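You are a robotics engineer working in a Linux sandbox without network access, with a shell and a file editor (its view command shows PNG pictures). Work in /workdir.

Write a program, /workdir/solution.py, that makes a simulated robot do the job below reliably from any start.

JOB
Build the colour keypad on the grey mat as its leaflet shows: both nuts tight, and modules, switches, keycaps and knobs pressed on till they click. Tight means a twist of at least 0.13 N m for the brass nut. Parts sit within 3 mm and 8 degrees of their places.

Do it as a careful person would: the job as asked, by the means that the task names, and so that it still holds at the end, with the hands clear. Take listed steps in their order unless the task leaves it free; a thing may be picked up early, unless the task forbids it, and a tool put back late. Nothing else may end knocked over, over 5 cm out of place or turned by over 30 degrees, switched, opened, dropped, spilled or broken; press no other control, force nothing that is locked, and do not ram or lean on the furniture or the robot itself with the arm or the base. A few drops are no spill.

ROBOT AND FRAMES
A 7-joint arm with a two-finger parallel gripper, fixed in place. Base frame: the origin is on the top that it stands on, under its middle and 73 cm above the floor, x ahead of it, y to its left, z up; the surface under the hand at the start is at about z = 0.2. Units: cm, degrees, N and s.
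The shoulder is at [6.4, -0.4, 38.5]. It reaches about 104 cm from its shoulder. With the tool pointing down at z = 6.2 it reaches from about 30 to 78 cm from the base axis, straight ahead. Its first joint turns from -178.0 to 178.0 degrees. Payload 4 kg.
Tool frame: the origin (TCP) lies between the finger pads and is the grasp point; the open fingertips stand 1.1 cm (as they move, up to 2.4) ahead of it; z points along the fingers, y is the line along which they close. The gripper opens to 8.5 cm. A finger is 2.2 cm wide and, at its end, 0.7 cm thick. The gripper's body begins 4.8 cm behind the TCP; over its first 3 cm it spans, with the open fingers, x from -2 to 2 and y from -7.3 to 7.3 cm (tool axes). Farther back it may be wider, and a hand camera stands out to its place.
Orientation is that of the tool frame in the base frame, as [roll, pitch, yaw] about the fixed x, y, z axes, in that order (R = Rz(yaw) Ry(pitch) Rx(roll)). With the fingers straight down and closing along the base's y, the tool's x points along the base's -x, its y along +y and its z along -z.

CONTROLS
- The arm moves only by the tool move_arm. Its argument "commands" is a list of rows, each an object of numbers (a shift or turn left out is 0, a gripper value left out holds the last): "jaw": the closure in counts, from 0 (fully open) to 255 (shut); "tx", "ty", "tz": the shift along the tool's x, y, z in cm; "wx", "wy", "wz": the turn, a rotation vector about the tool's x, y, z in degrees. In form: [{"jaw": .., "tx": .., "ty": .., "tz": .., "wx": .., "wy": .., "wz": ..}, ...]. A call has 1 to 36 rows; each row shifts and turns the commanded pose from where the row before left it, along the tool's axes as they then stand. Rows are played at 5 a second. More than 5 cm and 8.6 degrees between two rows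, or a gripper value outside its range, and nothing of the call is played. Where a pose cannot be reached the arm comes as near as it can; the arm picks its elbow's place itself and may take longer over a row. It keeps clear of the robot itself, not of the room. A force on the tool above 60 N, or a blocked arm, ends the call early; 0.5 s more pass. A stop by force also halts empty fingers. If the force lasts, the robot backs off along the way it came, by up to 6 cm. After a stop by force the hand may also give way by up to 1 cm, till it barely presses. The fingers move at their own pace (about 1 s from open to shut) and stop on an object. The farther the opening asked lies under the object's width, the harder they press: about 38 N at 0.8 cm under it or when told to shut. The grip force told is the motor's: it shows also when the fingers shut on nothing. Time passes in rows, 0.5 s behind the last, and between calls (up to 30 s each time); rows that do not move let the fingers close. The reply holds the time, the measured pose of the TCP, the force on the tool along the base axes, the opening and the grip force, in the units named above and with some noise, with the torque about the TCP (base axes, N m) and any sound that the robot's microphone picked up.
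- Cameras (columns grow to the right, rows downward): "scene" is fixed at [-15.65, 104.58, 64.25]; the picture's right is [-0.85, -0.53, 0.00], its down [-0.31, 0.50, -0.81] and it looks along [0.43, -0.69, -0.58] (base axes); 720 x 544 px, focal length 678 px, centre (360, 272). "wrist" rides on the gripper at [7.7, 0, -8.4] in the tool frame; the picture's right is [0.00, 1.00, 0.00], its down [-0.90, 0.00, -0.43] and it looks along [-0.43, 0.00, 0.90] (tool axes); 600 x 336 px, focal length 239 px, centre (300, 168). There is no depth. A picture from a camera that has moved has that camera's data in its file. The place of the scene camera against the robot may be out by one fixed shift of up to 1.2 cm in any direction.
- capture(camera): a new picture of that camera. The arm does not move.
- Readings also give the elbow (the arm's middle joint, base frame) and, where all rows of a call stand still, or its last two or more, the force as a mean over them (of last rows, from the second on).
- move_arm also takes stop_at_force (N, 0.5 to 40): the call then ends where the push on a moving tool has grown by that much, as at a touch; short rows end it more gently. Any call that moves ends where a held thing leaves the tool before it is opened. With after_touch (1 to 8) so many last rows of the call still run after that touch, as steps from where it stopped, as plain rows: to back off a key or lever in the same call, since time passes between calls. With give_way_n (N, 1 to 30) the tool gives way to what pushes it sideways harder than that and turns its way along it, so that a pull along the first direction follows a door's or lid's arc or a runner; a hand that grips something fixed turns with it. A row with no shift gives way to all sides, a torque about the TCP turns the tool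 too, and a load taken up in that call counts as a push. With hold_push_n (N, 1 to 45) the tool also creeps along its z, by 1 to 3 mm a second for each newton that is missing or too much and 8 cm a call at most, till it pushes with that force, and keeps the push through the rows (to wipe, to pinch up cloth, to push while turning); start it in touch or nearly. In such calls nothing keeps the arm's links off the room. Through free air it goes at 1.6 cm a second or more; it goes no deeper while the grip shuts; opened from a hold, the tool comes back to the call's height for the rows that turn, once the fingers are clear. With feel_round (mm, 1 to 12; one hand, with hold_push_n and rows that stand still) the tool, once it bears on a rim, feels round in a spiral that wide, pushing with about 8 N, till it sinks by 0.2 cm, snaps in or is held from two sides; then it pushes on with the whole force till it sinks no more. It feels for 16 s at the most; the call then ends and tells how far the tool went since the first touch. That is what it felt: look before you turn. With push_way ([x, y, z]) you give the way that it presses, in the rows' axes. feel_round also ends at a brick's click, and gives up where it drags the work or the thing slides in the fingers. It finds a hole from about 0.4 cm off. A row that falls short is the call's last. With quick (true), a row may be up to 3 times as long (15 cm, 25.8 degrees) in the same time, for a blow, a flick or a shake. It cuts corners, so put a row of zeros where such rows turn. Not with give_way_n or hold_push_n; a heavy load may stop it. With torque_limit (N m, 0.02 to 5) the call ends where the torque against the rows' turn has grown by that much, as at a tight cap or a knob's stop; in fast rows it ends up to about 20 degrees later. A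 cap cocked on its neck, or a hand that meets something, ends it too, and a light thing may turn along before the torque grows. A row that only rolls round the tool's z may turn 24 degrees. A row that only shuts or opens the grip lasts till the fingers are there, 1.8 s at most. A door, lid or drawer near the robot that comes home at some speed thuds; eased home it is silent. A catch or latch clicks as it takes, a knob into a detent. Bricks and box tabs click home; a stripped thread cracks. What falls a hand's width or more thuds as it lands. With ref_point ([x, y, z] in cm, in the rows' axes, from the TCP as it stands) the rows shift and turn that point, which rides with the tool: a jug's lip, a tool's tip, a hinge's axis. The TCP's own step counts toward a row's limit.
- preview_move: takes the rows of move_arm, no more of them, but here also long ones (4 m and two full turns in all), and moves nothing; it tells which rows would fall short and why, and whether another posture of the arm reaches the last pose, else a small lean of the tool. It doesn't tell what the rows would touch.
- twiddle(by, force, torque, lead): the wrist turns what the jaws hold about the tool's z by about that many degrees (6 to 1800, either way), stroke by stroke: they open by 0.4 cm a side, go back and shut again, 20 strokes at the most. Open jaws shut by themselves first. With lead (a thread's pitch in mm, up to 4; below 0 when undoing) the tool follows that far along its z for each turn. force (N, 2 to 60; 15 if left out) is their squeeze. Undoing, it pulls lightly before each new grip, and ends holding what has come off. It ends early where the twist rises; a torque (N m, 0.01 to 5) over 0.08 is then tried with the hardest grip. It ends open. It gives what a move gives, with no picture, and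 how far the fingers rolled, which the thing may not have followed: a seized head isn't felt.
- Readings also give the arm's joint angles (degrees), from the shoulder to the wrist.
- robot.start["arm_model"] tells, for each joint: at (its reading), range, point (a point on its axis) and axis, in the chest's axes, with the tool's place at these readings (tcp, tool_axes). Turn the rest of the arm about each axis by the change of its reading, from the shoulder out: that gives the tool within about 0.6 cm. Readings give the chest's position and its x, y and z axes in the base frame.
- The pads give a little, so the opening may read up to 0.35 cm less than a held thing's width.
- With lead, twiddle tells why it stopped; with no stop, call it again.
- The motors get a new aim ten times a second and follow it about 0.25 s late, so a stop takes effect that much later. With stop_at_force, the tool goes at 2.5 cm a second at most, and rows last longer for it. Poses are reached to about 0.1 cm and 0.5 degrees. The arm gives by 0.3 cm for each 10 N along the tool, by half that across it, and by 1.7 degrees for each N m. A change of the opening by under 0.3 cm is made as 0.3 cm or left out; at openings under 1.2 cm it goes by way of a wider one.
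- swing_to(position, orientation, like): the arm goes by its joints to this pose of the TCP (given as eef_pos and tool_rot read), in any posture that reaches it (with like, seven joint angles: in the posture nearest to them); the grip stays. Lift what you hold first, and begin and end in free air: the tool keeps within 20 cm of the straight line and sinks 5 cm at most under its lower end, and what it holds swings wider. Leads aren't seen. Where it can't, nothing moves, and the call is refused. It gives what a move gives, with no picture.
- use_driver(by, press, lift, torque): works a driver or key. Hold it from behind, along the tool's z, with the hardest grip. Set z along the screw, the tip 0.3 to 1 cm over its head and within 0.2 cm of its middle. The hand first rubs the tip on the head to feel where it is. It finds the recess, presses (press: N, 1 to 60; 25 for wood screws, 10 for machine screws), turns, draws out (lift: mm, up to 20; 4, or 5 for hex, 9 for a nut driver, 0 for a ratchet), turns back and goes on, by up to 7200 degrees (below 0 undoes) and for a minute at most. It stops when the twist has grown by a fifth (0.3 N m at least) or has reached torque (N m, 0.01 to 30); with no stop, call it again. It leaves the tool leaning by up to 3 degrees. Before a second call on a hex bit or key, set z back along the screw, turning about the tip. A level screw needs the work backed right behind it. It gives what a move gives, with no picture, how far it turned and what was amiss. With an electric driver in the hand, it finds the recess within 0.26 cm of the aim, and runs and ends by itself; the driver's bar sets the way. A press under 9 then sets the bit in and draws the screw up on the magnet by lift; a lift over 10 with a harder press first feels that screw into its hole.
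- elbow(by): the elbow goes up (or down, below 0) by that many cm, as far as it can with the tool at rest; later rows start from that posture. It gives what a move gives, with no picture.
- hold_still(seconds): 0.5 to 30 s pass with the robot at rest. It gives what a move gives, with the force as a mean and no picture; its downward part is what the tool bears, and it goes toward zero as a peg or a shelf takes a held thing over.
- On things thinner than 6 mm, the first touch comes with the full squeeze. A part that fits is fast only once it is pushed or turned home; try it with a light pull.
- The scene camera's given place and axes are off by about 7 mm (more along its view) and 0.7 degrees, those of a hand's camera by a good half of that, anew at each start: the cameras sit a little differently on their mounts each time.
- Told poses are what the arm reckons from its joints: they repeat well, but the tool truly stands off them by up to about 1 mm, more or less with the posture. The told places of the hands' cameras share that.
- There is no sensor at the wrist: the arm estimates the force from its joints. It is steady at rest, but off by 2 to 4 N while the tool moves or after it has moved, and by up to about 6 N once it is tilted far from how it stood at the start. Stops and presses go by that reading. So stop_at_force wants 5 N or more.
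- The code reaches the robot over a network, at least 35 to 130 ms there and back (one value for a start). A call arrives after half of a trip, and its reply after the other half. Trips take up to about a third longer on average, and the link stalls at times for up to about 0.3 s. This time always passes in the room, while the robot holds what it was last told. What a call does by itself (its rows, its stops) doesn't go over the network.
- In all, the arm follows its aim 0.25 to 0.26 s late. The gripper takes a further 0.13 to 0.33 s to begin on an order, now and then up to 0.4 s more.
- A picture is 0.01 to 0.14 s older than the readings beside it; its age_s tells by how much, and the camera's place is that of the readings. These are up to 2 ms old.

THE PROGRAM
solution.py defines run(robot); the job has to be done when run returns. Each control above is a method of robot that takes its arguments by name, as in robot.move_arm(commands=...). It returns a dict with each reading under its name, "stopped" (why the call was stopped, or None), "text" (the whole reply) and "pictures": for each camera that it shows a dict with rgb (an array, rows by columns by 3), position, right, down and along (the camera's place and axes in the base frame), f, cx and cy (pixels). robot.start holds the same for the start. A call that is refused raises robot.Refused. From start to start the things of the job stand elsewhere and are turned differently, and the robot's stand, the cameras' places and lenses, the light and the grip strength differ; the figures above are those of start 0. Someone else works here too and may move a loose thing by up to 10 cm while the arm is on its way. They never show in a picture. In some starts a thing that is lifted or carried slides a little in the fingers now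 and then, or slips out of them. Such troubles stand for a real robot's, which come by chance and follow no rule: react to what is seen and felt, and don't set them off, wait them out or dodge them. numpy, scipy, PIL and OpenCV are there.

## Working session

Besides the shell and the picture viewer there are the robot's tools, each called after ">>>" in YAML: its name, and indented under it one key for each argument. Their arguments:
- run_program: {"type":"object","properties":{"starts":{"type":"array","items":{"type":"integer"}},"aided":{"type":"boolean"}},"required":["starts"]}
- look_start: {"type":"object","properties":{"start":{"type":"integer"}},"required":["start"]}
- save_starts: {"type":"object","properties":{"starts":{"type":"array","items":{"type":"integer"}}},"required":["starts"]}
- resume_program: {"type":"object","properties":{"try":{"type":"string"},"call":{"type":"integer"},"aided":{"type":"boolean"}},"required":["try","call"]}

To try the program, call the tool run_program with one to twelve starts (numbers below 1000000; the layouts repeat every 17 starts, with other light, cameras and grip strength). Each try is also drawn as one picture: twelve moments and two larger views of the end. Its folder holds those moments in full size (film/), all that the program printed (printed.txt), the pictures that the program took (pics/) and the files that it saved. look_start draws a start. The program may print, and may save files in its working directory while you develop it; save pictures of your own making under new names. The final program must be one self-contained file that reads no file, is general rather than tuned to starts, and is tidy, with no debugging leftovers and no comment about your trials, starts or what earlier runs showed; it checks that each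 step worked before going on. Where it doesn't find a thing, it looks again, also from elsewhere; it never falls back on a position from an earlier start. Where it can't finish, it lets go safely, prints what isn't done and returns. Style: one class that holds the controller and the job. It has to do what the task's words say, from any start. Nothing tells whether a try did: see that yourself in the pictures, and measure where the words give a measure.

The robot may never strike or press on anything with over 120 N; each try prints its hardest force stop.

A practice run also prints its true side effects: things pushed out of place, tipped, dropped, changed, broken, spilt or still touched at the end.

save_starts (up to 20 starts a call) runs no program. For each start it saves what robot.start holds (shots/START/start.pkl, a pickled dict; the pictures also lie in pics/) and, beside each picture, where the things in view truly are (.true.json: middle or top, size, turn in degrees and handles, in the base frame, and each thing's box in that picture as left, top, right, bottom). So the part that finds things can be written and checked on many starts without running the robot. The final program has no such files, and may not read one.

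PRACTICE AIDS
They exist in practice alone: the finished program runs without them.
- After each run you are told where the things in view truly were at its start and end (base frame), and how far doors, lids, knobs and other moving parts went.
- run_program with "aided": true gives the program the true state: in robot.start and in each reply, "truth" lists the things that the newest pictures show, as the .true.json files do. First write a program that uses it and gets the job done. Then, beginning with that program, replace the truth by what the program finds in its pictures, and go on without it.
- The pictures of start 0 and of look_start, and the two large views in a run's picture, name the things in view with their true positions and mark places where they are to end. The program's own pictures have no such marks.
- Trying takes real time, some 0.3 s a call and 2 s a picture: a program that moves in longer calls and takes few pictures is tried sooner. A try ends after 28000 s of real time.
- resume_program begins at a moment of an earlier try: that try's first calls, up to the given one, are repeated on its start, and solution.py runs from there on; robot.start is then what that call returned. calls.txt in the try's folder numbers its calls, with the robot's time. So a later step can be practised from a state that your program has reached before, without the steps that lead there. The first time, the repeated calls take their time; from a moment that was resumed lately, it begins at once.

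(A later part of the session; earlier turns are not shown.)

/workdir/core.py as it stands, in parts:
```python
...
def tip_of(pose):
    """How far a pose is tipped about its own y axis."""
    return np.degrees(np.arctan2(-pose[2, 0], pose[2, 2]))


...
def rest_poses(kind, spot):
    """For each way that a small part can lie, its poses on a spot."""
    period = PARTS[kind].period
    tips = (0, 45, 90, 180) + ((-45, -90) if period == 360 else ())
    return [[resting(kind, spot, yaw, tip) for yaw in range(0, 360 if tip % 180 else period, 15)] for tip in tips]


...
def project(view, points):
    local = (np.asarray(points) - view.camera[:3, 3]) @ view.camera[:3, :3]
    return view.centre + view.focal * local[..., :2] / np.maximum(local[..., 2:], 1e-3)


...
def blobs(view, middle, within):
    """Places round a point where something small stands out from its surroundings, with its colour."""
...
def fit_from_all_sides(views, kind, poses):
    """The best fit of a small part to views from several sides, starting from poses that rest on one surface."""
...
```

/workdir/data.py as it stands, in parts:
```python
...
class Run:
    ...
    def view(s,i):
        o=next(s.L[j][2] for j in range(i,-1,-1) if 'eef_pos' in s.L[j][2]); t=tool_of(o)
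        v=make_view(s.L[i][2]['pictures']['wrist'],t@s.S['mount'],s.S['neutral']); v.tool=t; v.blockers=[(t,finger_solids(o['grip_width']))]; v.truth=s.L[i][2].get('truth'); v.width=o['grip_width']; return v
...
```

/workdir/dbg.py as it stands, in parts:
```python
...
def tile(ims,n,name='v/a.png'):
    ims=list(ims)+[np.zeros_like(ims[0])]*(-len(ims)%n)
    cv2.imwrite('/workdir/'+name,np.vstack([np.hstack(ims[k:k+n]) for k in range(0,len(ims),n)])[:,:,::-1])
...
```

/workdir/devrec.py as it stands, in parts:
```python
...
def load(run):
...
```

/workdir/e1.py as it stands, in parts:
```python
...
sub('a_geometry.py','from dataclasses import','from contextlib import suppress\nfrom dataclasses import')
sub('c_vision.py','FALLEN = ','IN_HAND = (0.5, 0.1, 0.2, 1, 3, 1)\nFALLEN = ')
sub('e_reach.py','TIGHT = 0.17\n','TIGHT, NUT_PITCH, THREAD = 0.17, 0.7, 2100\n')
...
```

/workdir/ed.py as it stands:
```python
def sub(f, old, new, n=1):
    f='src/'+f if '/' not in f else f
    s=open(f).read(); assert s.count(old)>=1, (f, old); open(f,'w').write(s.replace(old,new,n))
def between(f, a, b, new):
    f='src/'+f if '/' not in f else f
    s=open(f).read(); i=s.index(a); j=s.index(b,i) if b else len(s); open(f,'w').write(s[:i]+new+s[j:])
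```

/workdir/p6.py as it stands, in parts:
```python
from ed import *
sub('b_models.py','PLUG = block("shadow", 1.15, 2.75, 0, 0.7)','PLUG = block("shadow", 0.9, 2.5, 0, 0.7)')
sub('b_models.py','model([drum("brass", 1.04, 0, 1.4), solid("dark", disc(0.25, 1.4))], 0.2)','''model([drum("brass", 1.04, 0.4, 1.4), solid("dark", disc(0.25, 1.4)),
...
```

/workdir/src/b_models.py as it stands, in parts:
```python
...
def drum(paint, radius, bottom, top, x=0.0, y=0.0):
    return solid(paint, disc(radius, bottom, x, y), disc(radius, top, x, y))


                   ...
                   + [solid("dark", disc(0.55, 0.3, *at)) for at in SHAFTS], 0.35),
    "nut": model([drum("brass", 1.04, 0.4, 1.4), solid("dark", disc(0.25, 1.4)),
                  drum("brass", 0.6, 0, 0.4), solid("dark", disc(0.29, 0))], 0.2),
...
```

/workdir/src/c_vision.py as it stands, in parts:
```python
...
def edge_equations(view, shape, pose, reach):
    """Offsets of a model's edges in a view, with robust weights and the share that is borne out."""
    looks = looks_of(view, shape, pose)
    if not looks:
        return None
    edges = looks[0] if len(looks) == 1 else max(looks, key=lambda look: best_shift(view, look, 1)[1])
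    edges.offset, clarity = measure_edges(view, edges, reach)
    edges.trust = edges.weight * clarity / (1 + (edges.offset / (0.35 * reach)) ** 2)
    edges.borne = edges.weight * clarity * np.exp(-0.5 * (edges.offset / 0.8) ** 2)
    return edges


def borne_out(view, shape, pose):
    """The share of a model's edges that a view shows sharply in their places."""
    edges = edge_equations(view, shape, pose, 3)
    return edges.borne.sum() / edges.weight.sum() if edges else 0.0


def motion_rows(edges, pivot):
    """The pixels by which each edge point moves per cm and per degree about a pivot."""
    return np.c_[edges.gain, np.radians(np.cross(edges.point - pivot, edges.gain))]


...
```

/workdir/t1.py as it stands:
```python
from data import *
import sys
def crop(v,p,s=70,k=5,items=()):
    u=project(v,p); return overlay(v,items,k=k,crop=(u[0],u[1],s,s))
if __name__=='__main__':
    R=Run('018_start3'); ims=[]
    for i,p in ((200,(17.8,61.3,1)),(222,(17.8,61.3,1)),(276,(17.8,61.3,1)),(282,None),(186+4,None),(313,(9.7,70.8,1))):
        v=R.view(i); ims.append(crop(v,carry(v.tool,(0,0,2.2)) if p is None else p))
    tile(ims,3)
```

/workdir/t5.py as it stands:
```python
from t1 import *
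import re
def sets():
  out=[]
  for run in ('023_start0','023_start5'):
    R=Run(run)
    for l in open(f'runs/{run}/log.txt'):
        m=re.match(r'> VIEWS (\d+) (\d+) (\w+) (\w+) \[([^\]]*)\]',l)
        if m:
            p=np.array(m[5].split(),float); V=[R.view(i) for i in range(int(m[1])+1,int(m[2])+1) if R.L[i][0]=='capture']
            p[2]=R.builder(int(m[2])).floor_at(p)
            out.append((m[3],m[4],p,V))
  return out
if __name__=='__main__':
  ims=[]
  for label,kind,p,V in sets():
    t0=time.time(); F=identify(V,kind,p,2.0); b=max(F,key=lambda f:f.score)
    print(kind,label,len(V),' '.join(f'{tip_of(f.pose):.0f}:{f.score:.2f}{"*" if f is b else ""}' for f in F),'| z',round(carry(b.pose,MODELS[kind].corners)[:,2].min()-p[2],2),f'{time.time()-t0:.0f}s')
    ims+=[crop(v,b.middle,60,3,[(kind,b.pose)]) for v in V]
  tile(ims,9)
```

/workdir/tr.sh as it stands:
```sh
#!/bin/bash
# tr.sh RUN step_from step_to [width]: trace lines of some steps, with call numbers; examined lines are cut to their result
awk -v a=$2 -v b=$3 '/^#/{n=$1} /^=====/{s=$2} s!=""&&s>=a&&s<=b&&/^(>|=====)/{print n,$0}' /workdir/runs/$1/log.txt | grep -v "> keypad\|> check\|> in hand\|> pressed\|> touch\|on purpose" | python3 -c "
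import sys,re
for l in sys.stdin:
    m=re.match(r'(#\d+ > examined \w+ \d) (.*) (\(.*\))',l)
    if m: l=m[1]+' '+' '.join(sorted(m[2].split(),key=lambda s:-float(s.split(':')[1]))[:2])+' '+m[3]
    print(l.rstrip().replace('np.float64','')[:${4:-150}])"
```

```bash
cd /workdir && for r in runs/01[7-9]_* runs/02*; do awk -v r=$(basename $r) '/^#/{n=$1} /> grasp/{g++} /slipped/{s=s" "$4"@"g"("n")"} END{print r,"lifts",g,s}' $r/log.txt; done; ./tr.sh 025_start22 7 7 | head -30; ./tr.sh 025_start31 3 3 | head -12;  ./tr.sh 025_start31 6 6 | head -24
```

```text
017_start4 lifts  
018_start3 lifts 17 
018_start7 lifts 1 
019_start18 lifts  
019_start19 lifts 72  nut@6(#111)
019_start23 lifts 26 
019_start27 lifts 27  nut@3(#70)
019_start30 lifts 8  board@4(#72)
019_start31 lifts  
019_start4 lifts 26 
019_start7 lifts 26 
020_start7 lifts 14 
021_start7 lifts 18 
022_start4 lifts 18 
023_start0 lifts 18  nut@3(#89)
023_start5 lifts 3 
024_start17 lifts 1 
024_start18 lifts 1 
024_start22 lifts 1 
024_start31 lifts 6 
025_start17 lifts 16 
025_start18 lifts 22 
025_start22 lifts 25  board@1(#41) switch@23(#726)
025_start31 lifts 19 
#678 ===== 7 switch call 678
#684 > examined switch 3 sw-0:0.54 sw37:0.36 (59.04,-16.48,0.20 y47.5 t0.0)
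#686 > grasp switch (59.04,-16.49,0.20 y47.4 t0.0) 0.54 1.00 0 0 4.87
#690 > set down switch (59.97,-18.08,0.20 y-20.0 t0.0) 0.10
#696 > grasp switch (59.36,-32.73,0.20 y-9.7 t0.0) 0.64 5.05 0 0 2.85
#701 > DROP switch 4 8
#708 > suspects switch 0.56@51,-29 0.55@51,-29 0.58@45,-15 0.65@65,-28 0.49@45,-16 0.34@52,-47 0.32@52,-47 0.12@65,-22 0.10@65,-16
#717 > examined switch 3 sw-0:0.50 sw33:0.41 (51.41,-29.32,0.20 y76.1 t0.0)
#717 > truth [([37.4, -22.9, 2.6], -175.0, 0, [2.4, 2.7]), ([60.0, -18.1, 1.1], 70.0, 0, [0.2, 1.9]), ([54.2, -33.9, 1.1], 90.0, 0, [0.2, 1.9]), ([65.
#721 > grasp switch (61.89,-26.42,0.20 y10.3 t0.0) 0.54 4.79 0 0 0.90
#726 > TROUBLE the switch slipped out of the fingers
#733 > suspects switch 0.50@61,-30 0.48@60,-30 0.49@65,-29 0.46@45,-16 0.41@45,-16 0.17@65,-21 0.16@66,-33 0.20@65,-41 0.17@65,-37 0.19@51,-46
#741 > examined switch 3 sw87:0.61 sw51:0.34 (60.92,-30.90,0.94 y119.2 t86.5)
#741 > truth [([37.4, -22.9, 2.6], -175.0, 0, [2.4, 2.7]), ([60.0, -18.1, 1.1], 70.0, 0, [0.2, 1.9]), ([54.2, -33.9, 1.1], 90.0, 0, [0.2, 1.9]), ([65.
#749 > examined switch 3 sw0:0.50 sw35:0.36 (44.65,-15.50,0.20 y0.4 t0.0)
#754 > grasp switch (44.65,-15.51,0.20 y0.3 t0.0) 0.50 1.00 45 0 0.35
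#759 > set down switch (53.97,-18.08,0.20 y-40.0 t0.0) 45.10
#765 > grasp switch (54.18,-33.95,0.20 y-1.1 t0.0) 0.62 3.83 0 0 1.79
#178 ===== 3 nut call 178
#180 > grasp nut (29.67,52.73,0.20 y20.8 t0.0) 0.78 1.75 0 0 2.07
#185 > DROP nut 2 6
#192 > suspects nut 0.50@24,51 0.41@29,45 0.43@29,32 0.33@29,65 0.29@36,40 0.26@34,32
#201 > examined nut 3 nu-0:0.52 nu36:0.51 (24.43,50.19,0.20 y-5.3 t0.0)
#201 > truth [([24.5, 50.2, 0.9], -112.0, 0, [0.2, 1.6]), ([23.1, 56.4, 0.9], -114.0, 0, [0.2, 1.6])]
#205 > grasp nut (22.97,56.38,0.20 y-1.8 t0.0) 0.78 1.40 0 0 1.50
#210 > DROP nut 2 5
#217 > suspects nut 0.40@29,32 0.36@29,65
#229 > examined nut 3 nu95:0.33 ye-0:0.22 (29.63,30.72,1.38 y91.0 t95.4)
#235 > examined nut 3 ye-0:0.28 nu-180:0.25 (29.02,64.84,0.20 y54.1 t0.0)
#235 > truth [([24.5, 50.2, 0.9], -112.0, 0, [0.2, 1.6]), ([20.4, 53.7, 0.9], 49.0, 180, [0.2, 1.6])]
#302 ===== 6 screen call 302
#304 > grasp screen (29.67,60.24,0.20 y78.3 t0.0) 0.76 1.93 0 0 2.18
#309 > DROP screen 4 8
#316 > suspects screen 0.33@26,66 0.22@19,54 0.31@21,66 0.33@16,68 0.17@19,54 0.23@35,37
#323 > examined screen 3 sw0:0.42 sc88:0.29 (28.85,64.79,0.00 y54.6 t0.0)
#329 > examined screen 3 sc48:0.24 sc-180:0.21 (21.38,64.29,0.33 y-170.5 t47.6)
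#331 > examined screen 1 sc45:0.44 sc-0:0.38 (14.97,69.14,0.32 y-0.0 t44.6)
#331 > truth [([26.3, 50.2, 1.7], -55.0, 122, [0.0, 3.4])]
#331 > search screen
#368 > examined screen 3 sw-0:0.49 sc43:0.42 (26.55,48.00,0.20 y13.6 t0.0)
#368 > missed screen (26.18,50.07,0.20 y158.7 t0.0) 0.58
#384 > examined screen 3 sw-0:0.50 sc42:0.42 (26.52,47.97,0.20 y14.4 t0.0)
#384 > missed screen (26.14,50.27,0.20 y158.0 t0.0) 0.56
#398 > examined screen 3 sw-0:0.52 sc42:0.40 (26.53,47.97,0.20 y15.2 t0.0)
#398 > missed screen (26.26,50.23,0.20 y159.6 t0.0) 0.54
#412 > examined screen 3 sw-0:0.51 sc44:0.41 (26.54,47.96,0.20 y14.1 t0.0)
#412 > missed screen (26.20,50.27,0.20 y159.8 t0.0) 0.57
#426 > examined screen 3 sw-0:0.48 sc43:0.43 (26.53,47.98,0.20 y14.8 t0.0)
#426 > missed screen (26.07,50.24,0.20 y150.8 t0.0) 0.57
#440 > examined screen 3 sw-0:0.52 sc48:0.40 (26.53,47.97,0.20 y12.8 t0.0)
#440 > missed screen (26.24,50.30,0.20 y159.1 t0.0) 0.56
#454 > examined screen 3 sw-0:0.51 sc43:0.41 (26.54,47.96,0.20 y13.6 t0.0)
#454 > missed screen (26.15,50.33,0.20 y149.6 t0.0) 0.55
#468 > examined screen 3 sw-0:0.53 sc42:0.40 (26.54,47.98,0.20 y14.3 t0.0)Exception ignored on flushing sys.stdout:
BrokenPipeError: [Errno 32] Broken pipe
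```

```bash
cd /workdir && ./tr.sh 025_start18 3 7 120 | grep -v "missed\|TROUBLE" | awk '!/examined nut 3/ || c++<9' | head -60
```

```text
#116 ===== 3 nut call 116
#118 > grasp nut (30.38,-31.94,0.20 y2.8 t0.0) 0.78 1.66 0 0 1.64
#123 > DROP nut 6 9
#131 > suspects nut 0.74@28,-34 0.68@28,-34 0.37@29,-40 0.37@29,-41 0.37@27,-52 0.27@36,-41 0.27@41,-41 0.23@36,-46 0.18
#144 > examined nut 3 nu33:0.49 nu-0:0.47 (28.25,-33.31,0.53 y-152.0 t33.0)
#144 > truth [([26.9, -26.0, 0.9], -35.0, 0, [0.2, 1.6]), ([27.9, -33.6, 0.9], 57.0, 0, [0.2, 1.6])]
#147 > grasp nut (26.75,-25.95,0.20 y4.0 t0.0) 0.78 1.48 0 0 2.33
#152 > DROP nut 4 7
#161 > suspects nut 0.39@23,-29 0.33@23,-29 0.34@29,-40 0.31@30,-40 0.33@27,-53 0.23@32,-40 0.21@36,-41 0.22@36,-47 0.20
#172 > examined nut 3 nu92:0.53 nu50:0.38 (23.09,-30.12,1.29 y94.3 t91.6)
#172 > truth [([23.1, -29.5, 1.3], -175.0, 90, [-0.2, 2.7]), ([27.9, -33.6, 0.9], 57.0, 0, [0.2, 1.6])]
#180 > examined nut 3 nu33:0.49 nu-0:0.48 (28.22,-33.29,0.53 y-146.9 t32.5)
#187 > grasp nut (28.27,-33.37,0.53 y-148.4 t32.5) 0.49 1.00 45 0 -0.01
#192 > set down nut (30.07,-44.71,0.41 y-100.0 t20.0) 57.71
#209 > examined nut 3 nu90:0.49 nu49:0.41 (23.10,-30.12,1.26 y94.9 t90.2)
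#211 > grasp nut (23.13,-30.12,1.26 y96.8 t90.2) 0.49 1.00 -10 0 0.50
#216 > set down nut (39.91,-44.73,0.41 y-60.0 t20.0) 60.34
#230 > examined nut 3 nu35:0.52 nu-0:0.46 (29.75,-45.76,0.55 y70.2 t35.0)
#235 > grasp nut (29.65,-45.73,0.55 y65.5 t35.0) 0.52 1.00 15 0 1.57
#239 > set down nut (30.03,-44.94,0.20 y-60.0 t0.0) 20.18
#254 > examined nut 3 nu30:0.52 nu-0:0.49 (40.21,-44.65,0.50 y-177.9 t30.1)
#258 > grasp nut (40.27,-44.66,0.50 y-179.0 t30.1) 0.52 1.00 10 0 1.11
#262 > set down nut (40.03,-44.94,0.20 y-60.0 t0.0) 20.06
#268 > grasp nut (29.68,-44.34,0.20 y-58.5 t0.0) 0.76 1.31 0 0 1.45
#281 > grasp nut (39.63,-44.28,0.20 y4.1 t0.0) 0.77 1.63 0 0 0.94
#293 > turned 2100 0.20
#294 ===== 4 nut call 294
#303 > examined nut 3 ye0:0.56 nu34:0.55 (27.35,-52.86,0.20 y17.5 t0.0)
#319 > examined nut 3 ye0:0.56 nu35:0.52 (27.38,-52.84,0.20 y18.1 t0.0)
#333 > examined nut 3 ye0:0.58 nu31:0.52 (27.36,-52.85,0.20 y18.0 t0.0)
#1253 ===== 5 radio call 1253
#1255 > grasp radio (40.32,-25.99,0.20 y145.9 t0.0) 0.63 0.51 0 0 2.04
#1260 > DROP radio 11 18
#1270 > suspects radio 0.87@31,-33 0.83@31,-32 0.27@16,-38 0.35@17,-17 0.30@48,-39 0.30@17,-17 0.26@16,-49 0.28@48,-36 0
#1282 > examined radio 3 ra-180:0.51 ra-0:0.37 (31.12,-32.53,1.44 y-147.6 t180.0)
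#1282 > truth [([31.2, -32.6, 0.9], 33.0, 180, [0.2, 1.5])]
#1292 > examined radio 3 ra-180:0.53 ra0:0.40 (31.06,-32.55,1.44 y-147.3 t180.0)
#1295 > grasp radio (30.89,-32.71,1.44 y-148.0 t180.0) 0.53 1.00 -35 0 0.37
#1300 > set down radio (43.41,-24.94,1.15 y180.0 t90.0) 55.00
#1311 > examined radio 3 ra-85:0.45 ra85:0.40 (43.21,-24.98,1.08 y-179.9 t84.6)
#1315 > grasp radio (43.18,-25.01,1.08 y179.3 t84.6) 0.45 1.00 0 0 0.62
#1319 > set down radio (43.72,-24.41,1.15 y120.0 t90.0) 5.51
#1330 > examined radio 3 ra0:0.59 ra36:0.37 (43.29,-23.78,0.20 y120.4 t0.0)
#1332 > grasp radio (43.29,-23.79,0.20 y120.0 t0.0) 0.59 1.00 0 0 2.23
#1342 > set down radio (22.03,-30.94,0.20 y-60.0 t0.0) 0.20
#1348 > grasp radio (22.19,-30.97,0.20 y-61.2 t0.0) 0.70 1.36 0 0 0.89
#1361 ===== 6 screen call 1361
#1363 > grasp screen (34.91,-22.06,0.20 y143.1 t0.0) 0.58 0.64 0 0 1.89
#1368 > DROP screen 3 9
#1376 > suspects screen 0.69@33,-25 0.68@33,-25 0.39@31,-20 0.39@27,-20 0.45@16,-16 0.45@17,-17 0.41@47,-36 0.38@47,-31 
#1388 > examined screen 3 sc0:0.51 sc43:0.42 (33.31,-24.68,0.20 y137.0 t0.0)
#1388 > truth [([33.4, -24.7, 0.9], -43.0, 0, [0.2, 1.5])]
#1391 > grasp screen (33.30,-24.73,0.20 y137.4 t0.0) 0.54 1.06 0 0 4.31
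#1404 ===== 7 switch call 1404
#1406 > grasp switch (27.51,-36.72,0.20 y27.3 t0.0) 0.55 11.48 0 0 0.47
#1411 > DROP switch 1 6
#1419 > suspects switch 0.79@28,-37 0.78@28,-37 0.63@25,-33 0.61@25,-33 0.62@15,-39 0.57@15,-39 0.19@36,-45 0.26@20,-20 
#1431 > examined switch 3 sw-0:0.58 sw38:0.42 (27.54,-36.77,0.20 y34.0 t0.0)
#1431 > truth [([21.1, -47.1, 2.6], -90.0, 0, [2.4, 2.7]), ([25.2, -33.4, 1.0], 146.0, 90, [0.2, 1.8]), ([27.6, -36.8, 1
#1434 > grasp switch (27.52,-36.77,0.20 y33.4 t0.0) 0.55 1.17 0 0 0.51
```

```bash
cd /workdir && cat > t8.py <<'EOF'
from t1 import *
CASES=[('025_start18',144,'nut',(27.9,-33.6,.2),0),('025_start18',303,'nut',(27.4,-52.8,.2),None),('025_start22',192,'nut',(52.9,-29.2,.2),0),('025_start31',201,'nut',(24.5,50.2,.2),0),
('025_start22',322,'nut',(49.2,-23,2.7),0),('025_start17',177,'nut',(26.3,55.8,.2),59),('025_start22',414,'radio',(53.9,-14.1,.2),50),('025_start31',368,'screen',(26.3,50.2,.2),122),
('025_start18',172,'nut',(23.1,-29.5,.2),90),('025_start18',1311,'radio',(43.3,-24.9,.2),90),('025_start18',1388,'screen',(33.4,-24.7,.2),0),('025_start22',741,'switch',(60.5,-30.2,.2),90)]
RR={}
def views(run,n,k=3):
    if run not in RR: RR[run]=Run(run)
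    R=RR[run]; return R,[R.view(i) for i in [i for i in range(n+1) if R.L[i][0]=='capture'][-k:]]
if __name__=='__main__':
  ims=[]
  for run,n,kind,p,tip in CASES:
    R,V=views(run,n); p=np.array(p)
    F=[fit_from_all_sides(V,kind,P) for P in rest_poses(kind,p)]; b=max(F,key=lambda f:f.score)
    print(run,n,kind,tip,' '.join(f'{tip_of(f.pose):.0f}:{f.score:.2f}{"*" if f is b else ""}' for f in F))
    ims+=[crop(v,p+(0,0,.7),60,4,[(kind,F[0].pose if tip==0 else b.pose)]) for v in V]
  tile(ims,6)
EOF
python t8.py
```

```text
025_start18 144 nut 0 -0:0.47 32:0.49* 87:0.35 180:0.31
025_start18 303 nut None 0:0.47 39:0.53* 90:0.28 -180:0.29
025_start22 192 nut 0 0:0.56 39:0.57* 86:0.39 -180:0.28
025_start31 201 nut 0 -0:0.53* 33:0.49 88:0.40 -180:0.29
025_start22 322 nut 0 -0:0.44* 39:0.38 88:0.39 180:0.33
025_start17 177 nut 59 -0:0.46 59:0.61* 83:0.40 180:0.29
025_start22 414 radio 50 -0:0.24 42:0.29 88:0.30 180:0.21 -46:0.36* -88:0.33
025_start31 368 screen 122 -0:0.31 43:0.43* 90:0.36 180:0.29
025_start18 172 nut 90 -0:0.31 50:0.37 92:0.52* 180:0.23
025_start18 1311 radio 90 0:0.20 50:0.28 85:0.39 -180:0.30 -55:0.32 -85:0.45*
025_start18 1388 screen 0 0:0.51* 43:0.42 85:0.33 -180:0.37
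025_start22 741 switch 90 0:0.21 52:0.34 86:0.61* 180:0.14
```

View /workdir/v/a.png

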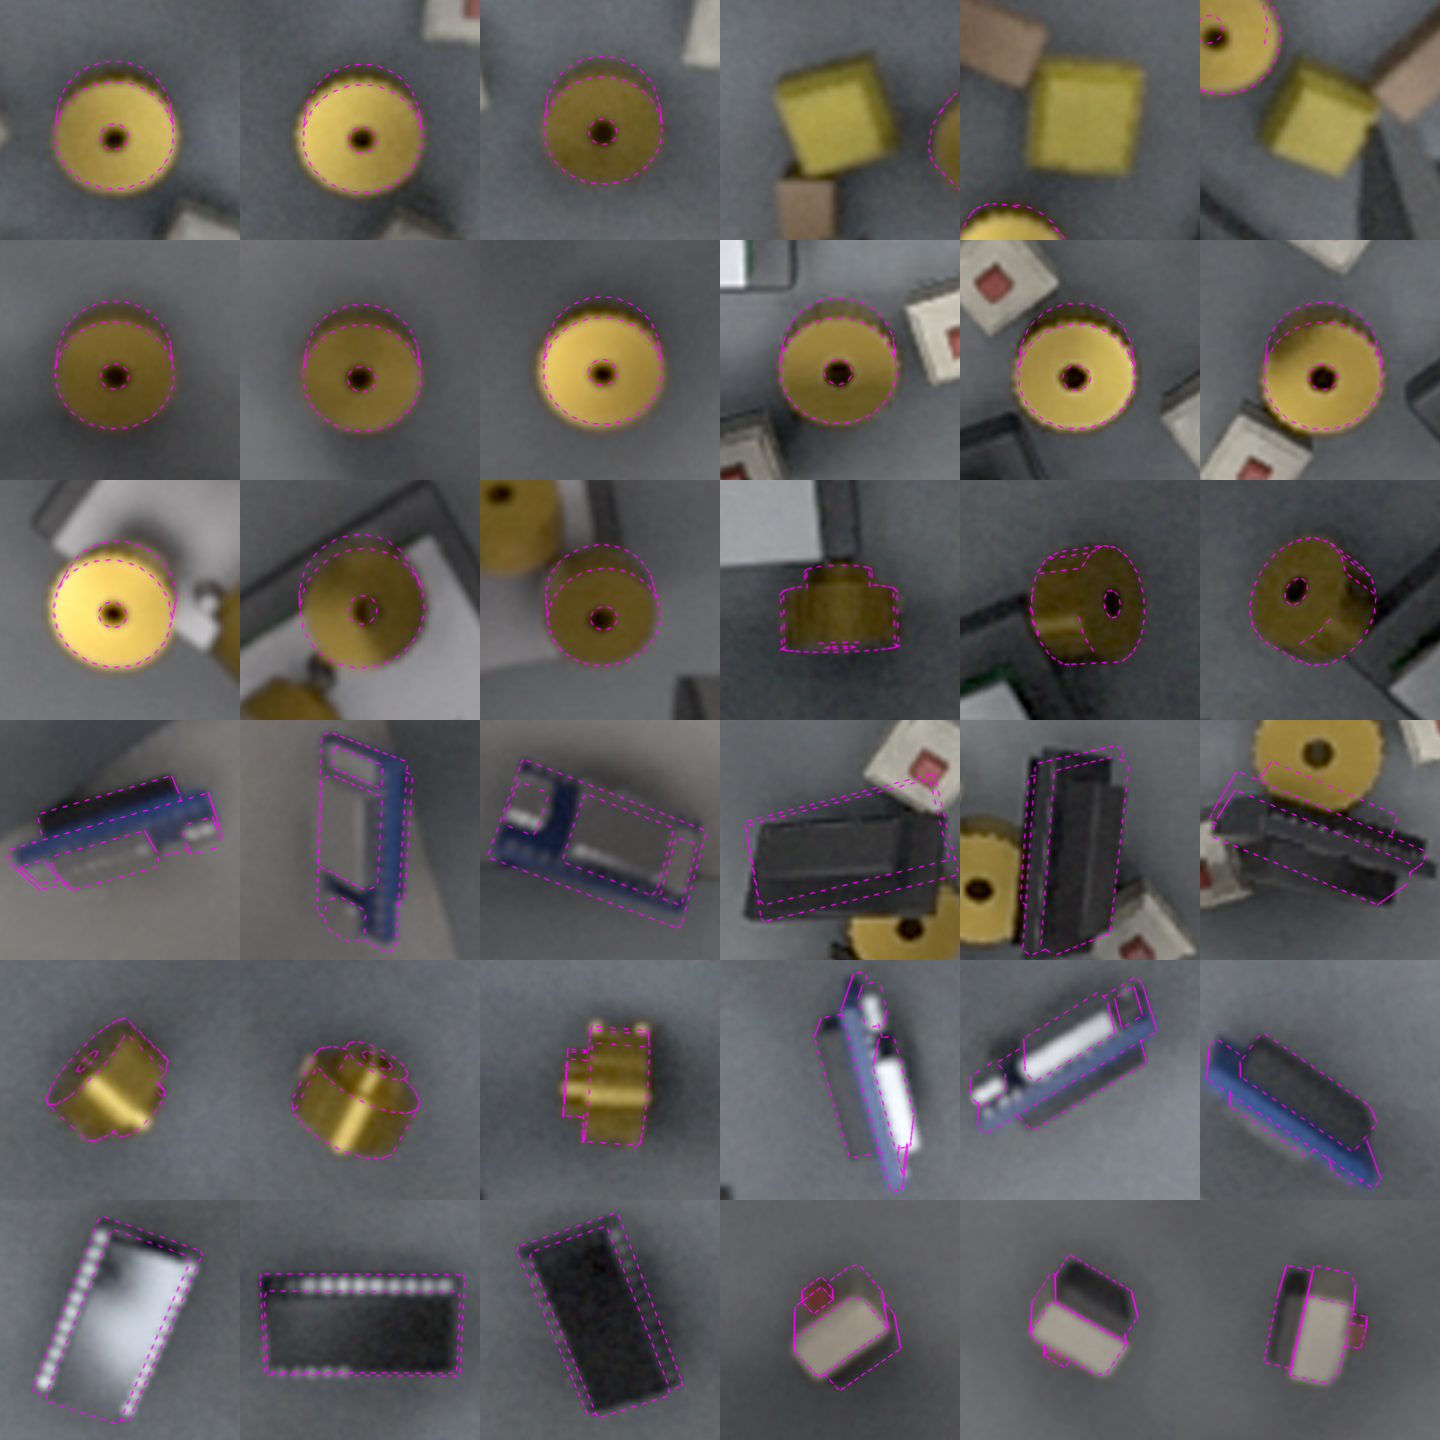

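```bash
cd /workdir && cat > t9.py <<'EOF'
from t8 import *
SEEK=[('025_start22',446,'radio',(50.7,-20.3,1.2)),('025_start31',217,'nut',(20.4,53.7,.9)),('025_start31',316,'screen',(26.3,50.2,1.7)),('025_start22',150,'nut',(49.2,-23,3.4)),
('025_start22',338,'nut',(45.5,-23.3,3.6)),('025_start17',140,'nut',(26.3,55.8,1.2)),('025_start18',1419,'switch',(25.2,-33.4,1)),('025_start18',161,'nut',(23.1,-29.5,1.3)),('025_start17',306,'nut',(32.1,54.9,.9)),('025_start22',733,'switch',(60.5,-30.2,1))]
if __name__=='__main__':
  ims=[]
  for run,n,kind,p in SEEK[:6]:
    R,V=views(run,n,2)
    for v in V:
        im=crop(v,np.array(p),120,3); u=project(v,np.array(p))
        for m in blobs(v,np.array(p),8):
            q=(project(v,m.point)-u)*3+180; cv2.circle(im,tuple(q.astype(int).tolist()),4,(255,0,0),-1); cv2.putText(im,f'{m.colour[1]:.1f},{m.colour[2]:.1f}',tuple(q.astype(int).tolist()),0,.4,(0,255,255),1)
        ims.append(im)
  tile(ims,4)
EOF
python t9.py
```

```text
(no output)
```

View /workdir/v/a.png

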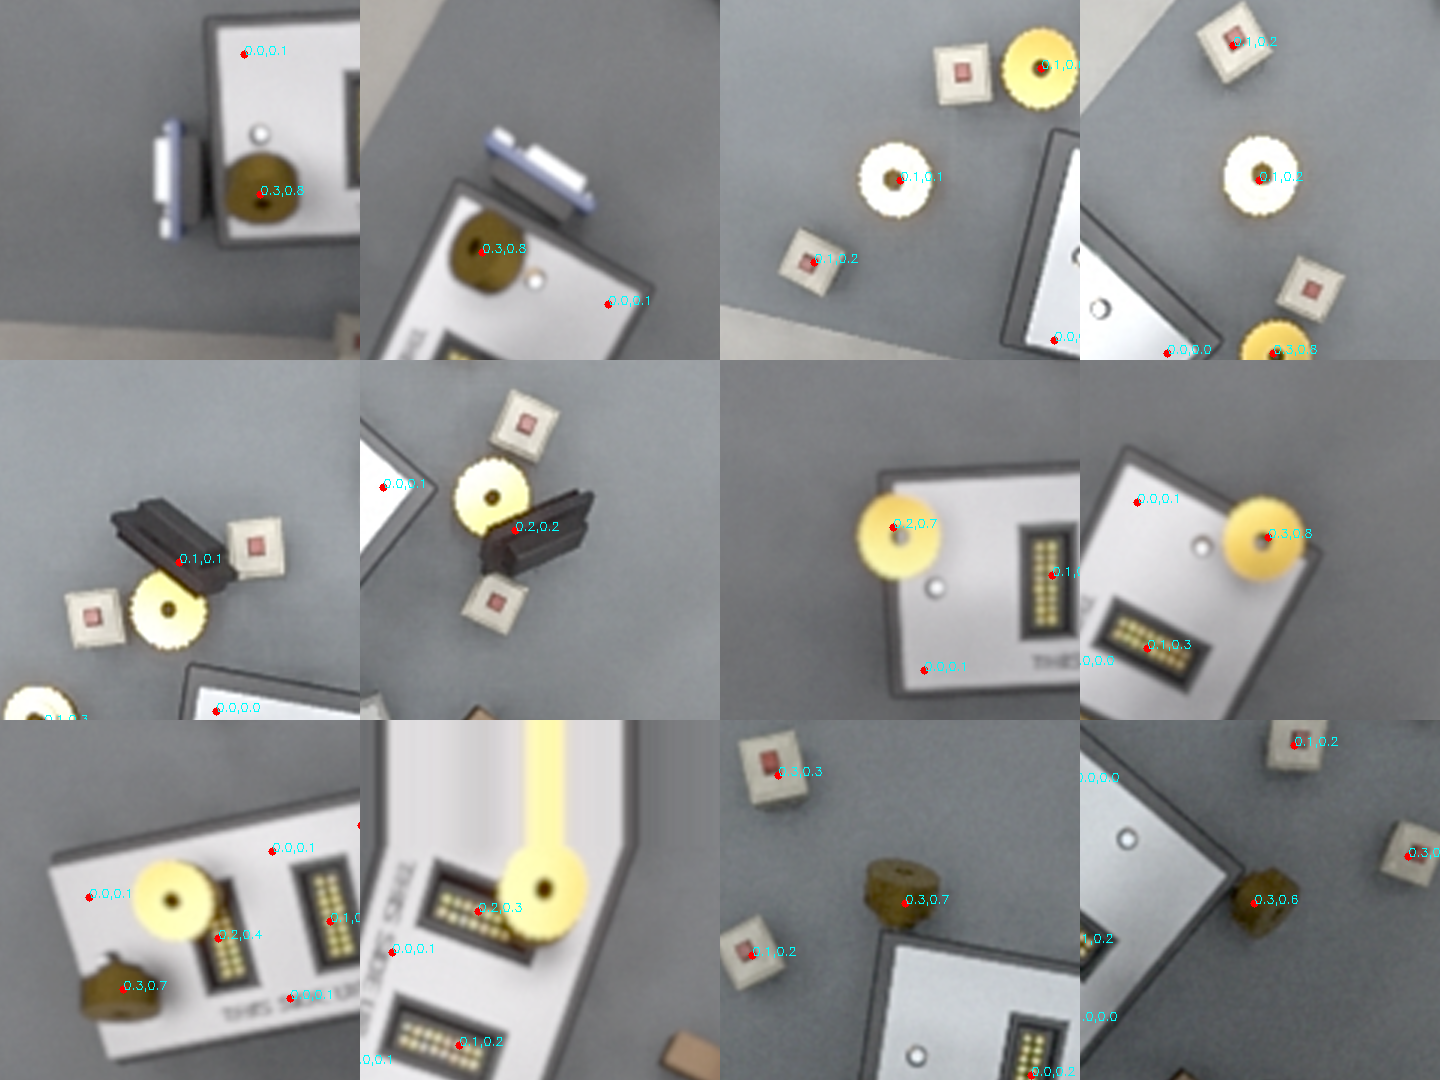

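```bash
cd /workdir
python - <<'EOF'
from ed import *
between('c_vision.py','def borne_out(','def motion_rows','''def borne_out(view, shape, pose):
    """The share of a model's edges that a view shows sharply in their places, allowing for bright things' bloom."""
    edges = edge_equations(view, shape, pose, 3)
    if not edges:
        return 0.0
    offsets = edges.offset - np.linspace(-1, 1, 9)[:, None]
    return (np.exp(-0.5 * (offsets / 0.7) ** 2) @ edges.clear).max() / edges.weight.sum()


''')
sub('c_vision.py','''    edges.trust = edges.weight * clarity / (1 + (edges.offset / (0.35 * reach)) ** 2)
    edges.borne = edges.weight * clarity * np.exp''','''    edges.clear = edges.weight * clarity
    edges.trust = edges.clear / (1 + (edges.offset / (0.35 * reach)) ** 2)
    edges.borne = edges.clear * np.exp''')
sub('b_models.py','drum("brass", 1.04, 0.4, 1.4)','drum("brass", 1.06, 0.4, 1.4)')
EOF
./build.sh; cat > t10.py <<'EOF'
from t8 import *
import t5,os
if not os.path.exists('cases.pkl'):
    C=[(kind,label,p,[(v.picture,v.camera,v.tool,v.width,Run.__dict__ and None) for v in V]) for label,kind,p,V in []]
    out=[]
    for label,kind,p,V in t5.sets(): out.append((kind,label,p,V))
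    for run,n,kind,p,tip in CASES:
        if tip is not None: out.append((kind,str(tip),np.array(p),views(run,n)[1]))
    for c in out:
        for v in c[3]: v.truth=None; v.picture={**v.picture,'png':None}
    pickle.dump(out,open('cases.pkl','wb'))
C=pickle.load(open('cases.pkl','rb'))
def one(c):
    kind,label,p,V=c
    F=[fit_from_all_sides(V,kind,P) for P in rest_poses(kind,p)]; F.sort(key=lambda f:-f.score)
    return f'{kind}{label} '+' '.join(f'{tip_of(f.pose):.0f}:{f.score:.2f}' for f in F[:2])
if __name__=='__main__':
    import multiprocessing
    with multiprocessing.Pool(2) as pool: r=pool.map(one,C)
    for i in range(0,len(r),4): print(' | '.join(x.ljust(30) for x in r[i:i+4]))
EOF
OMP_NUM_THREADS=1 python t10.py
```

```text
radiostart -35:0.55 -86:0.38   | nut0 -0:0.72 42:0.51           | nut90 89:0.69 52:0.47          | screen0 -0:0.73 34:0.55       
screen90 89:0.61 40:0.43       | screen180 180:0.62 38:0.58     | switch0 0:0.69 37:0.40         | switch90 87:0.61 58:0.29      
switch180 180:0.51 88:0.27     | green0 -0:0.72 45:0.45         | green90 87:0.67 63:0.37        | green180 -180:0.77 31:0.52    
knob0 -0:0.85 -180:0.73        | knob90 88:0.83 56:0.44         | knob180 180:0.86 0:0.69        | white0 0:0.68 49:0.36         
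white90 89:0.41 0:0.21         | white180 -180:0.49 -0:0.34     | radiostart -47:0.45 45:0.37    | nut0 0:0.70 51:0.45           
nut90 88:0.63 53:0.40          | nut180 -180:0.65 -0:0.42       | nut0 30:0.49 0:0.48            | nut0 -0:0.60 38:0.57          
nut0 0:0.52 34:0.50            | nut0 -0:0.56 38:0.39           | nut59 59:0.58 -0:0.44          | radio50 -46:0.34 -88:0.32     
screen122 43:0.40 90:0.33      | nut90 92:0.54 51:0.35          | radio90 -84:0.45 85:0.39       | screen0 0:0.56 43:0.44        
switch90 86:0.57 52:0.32      
```

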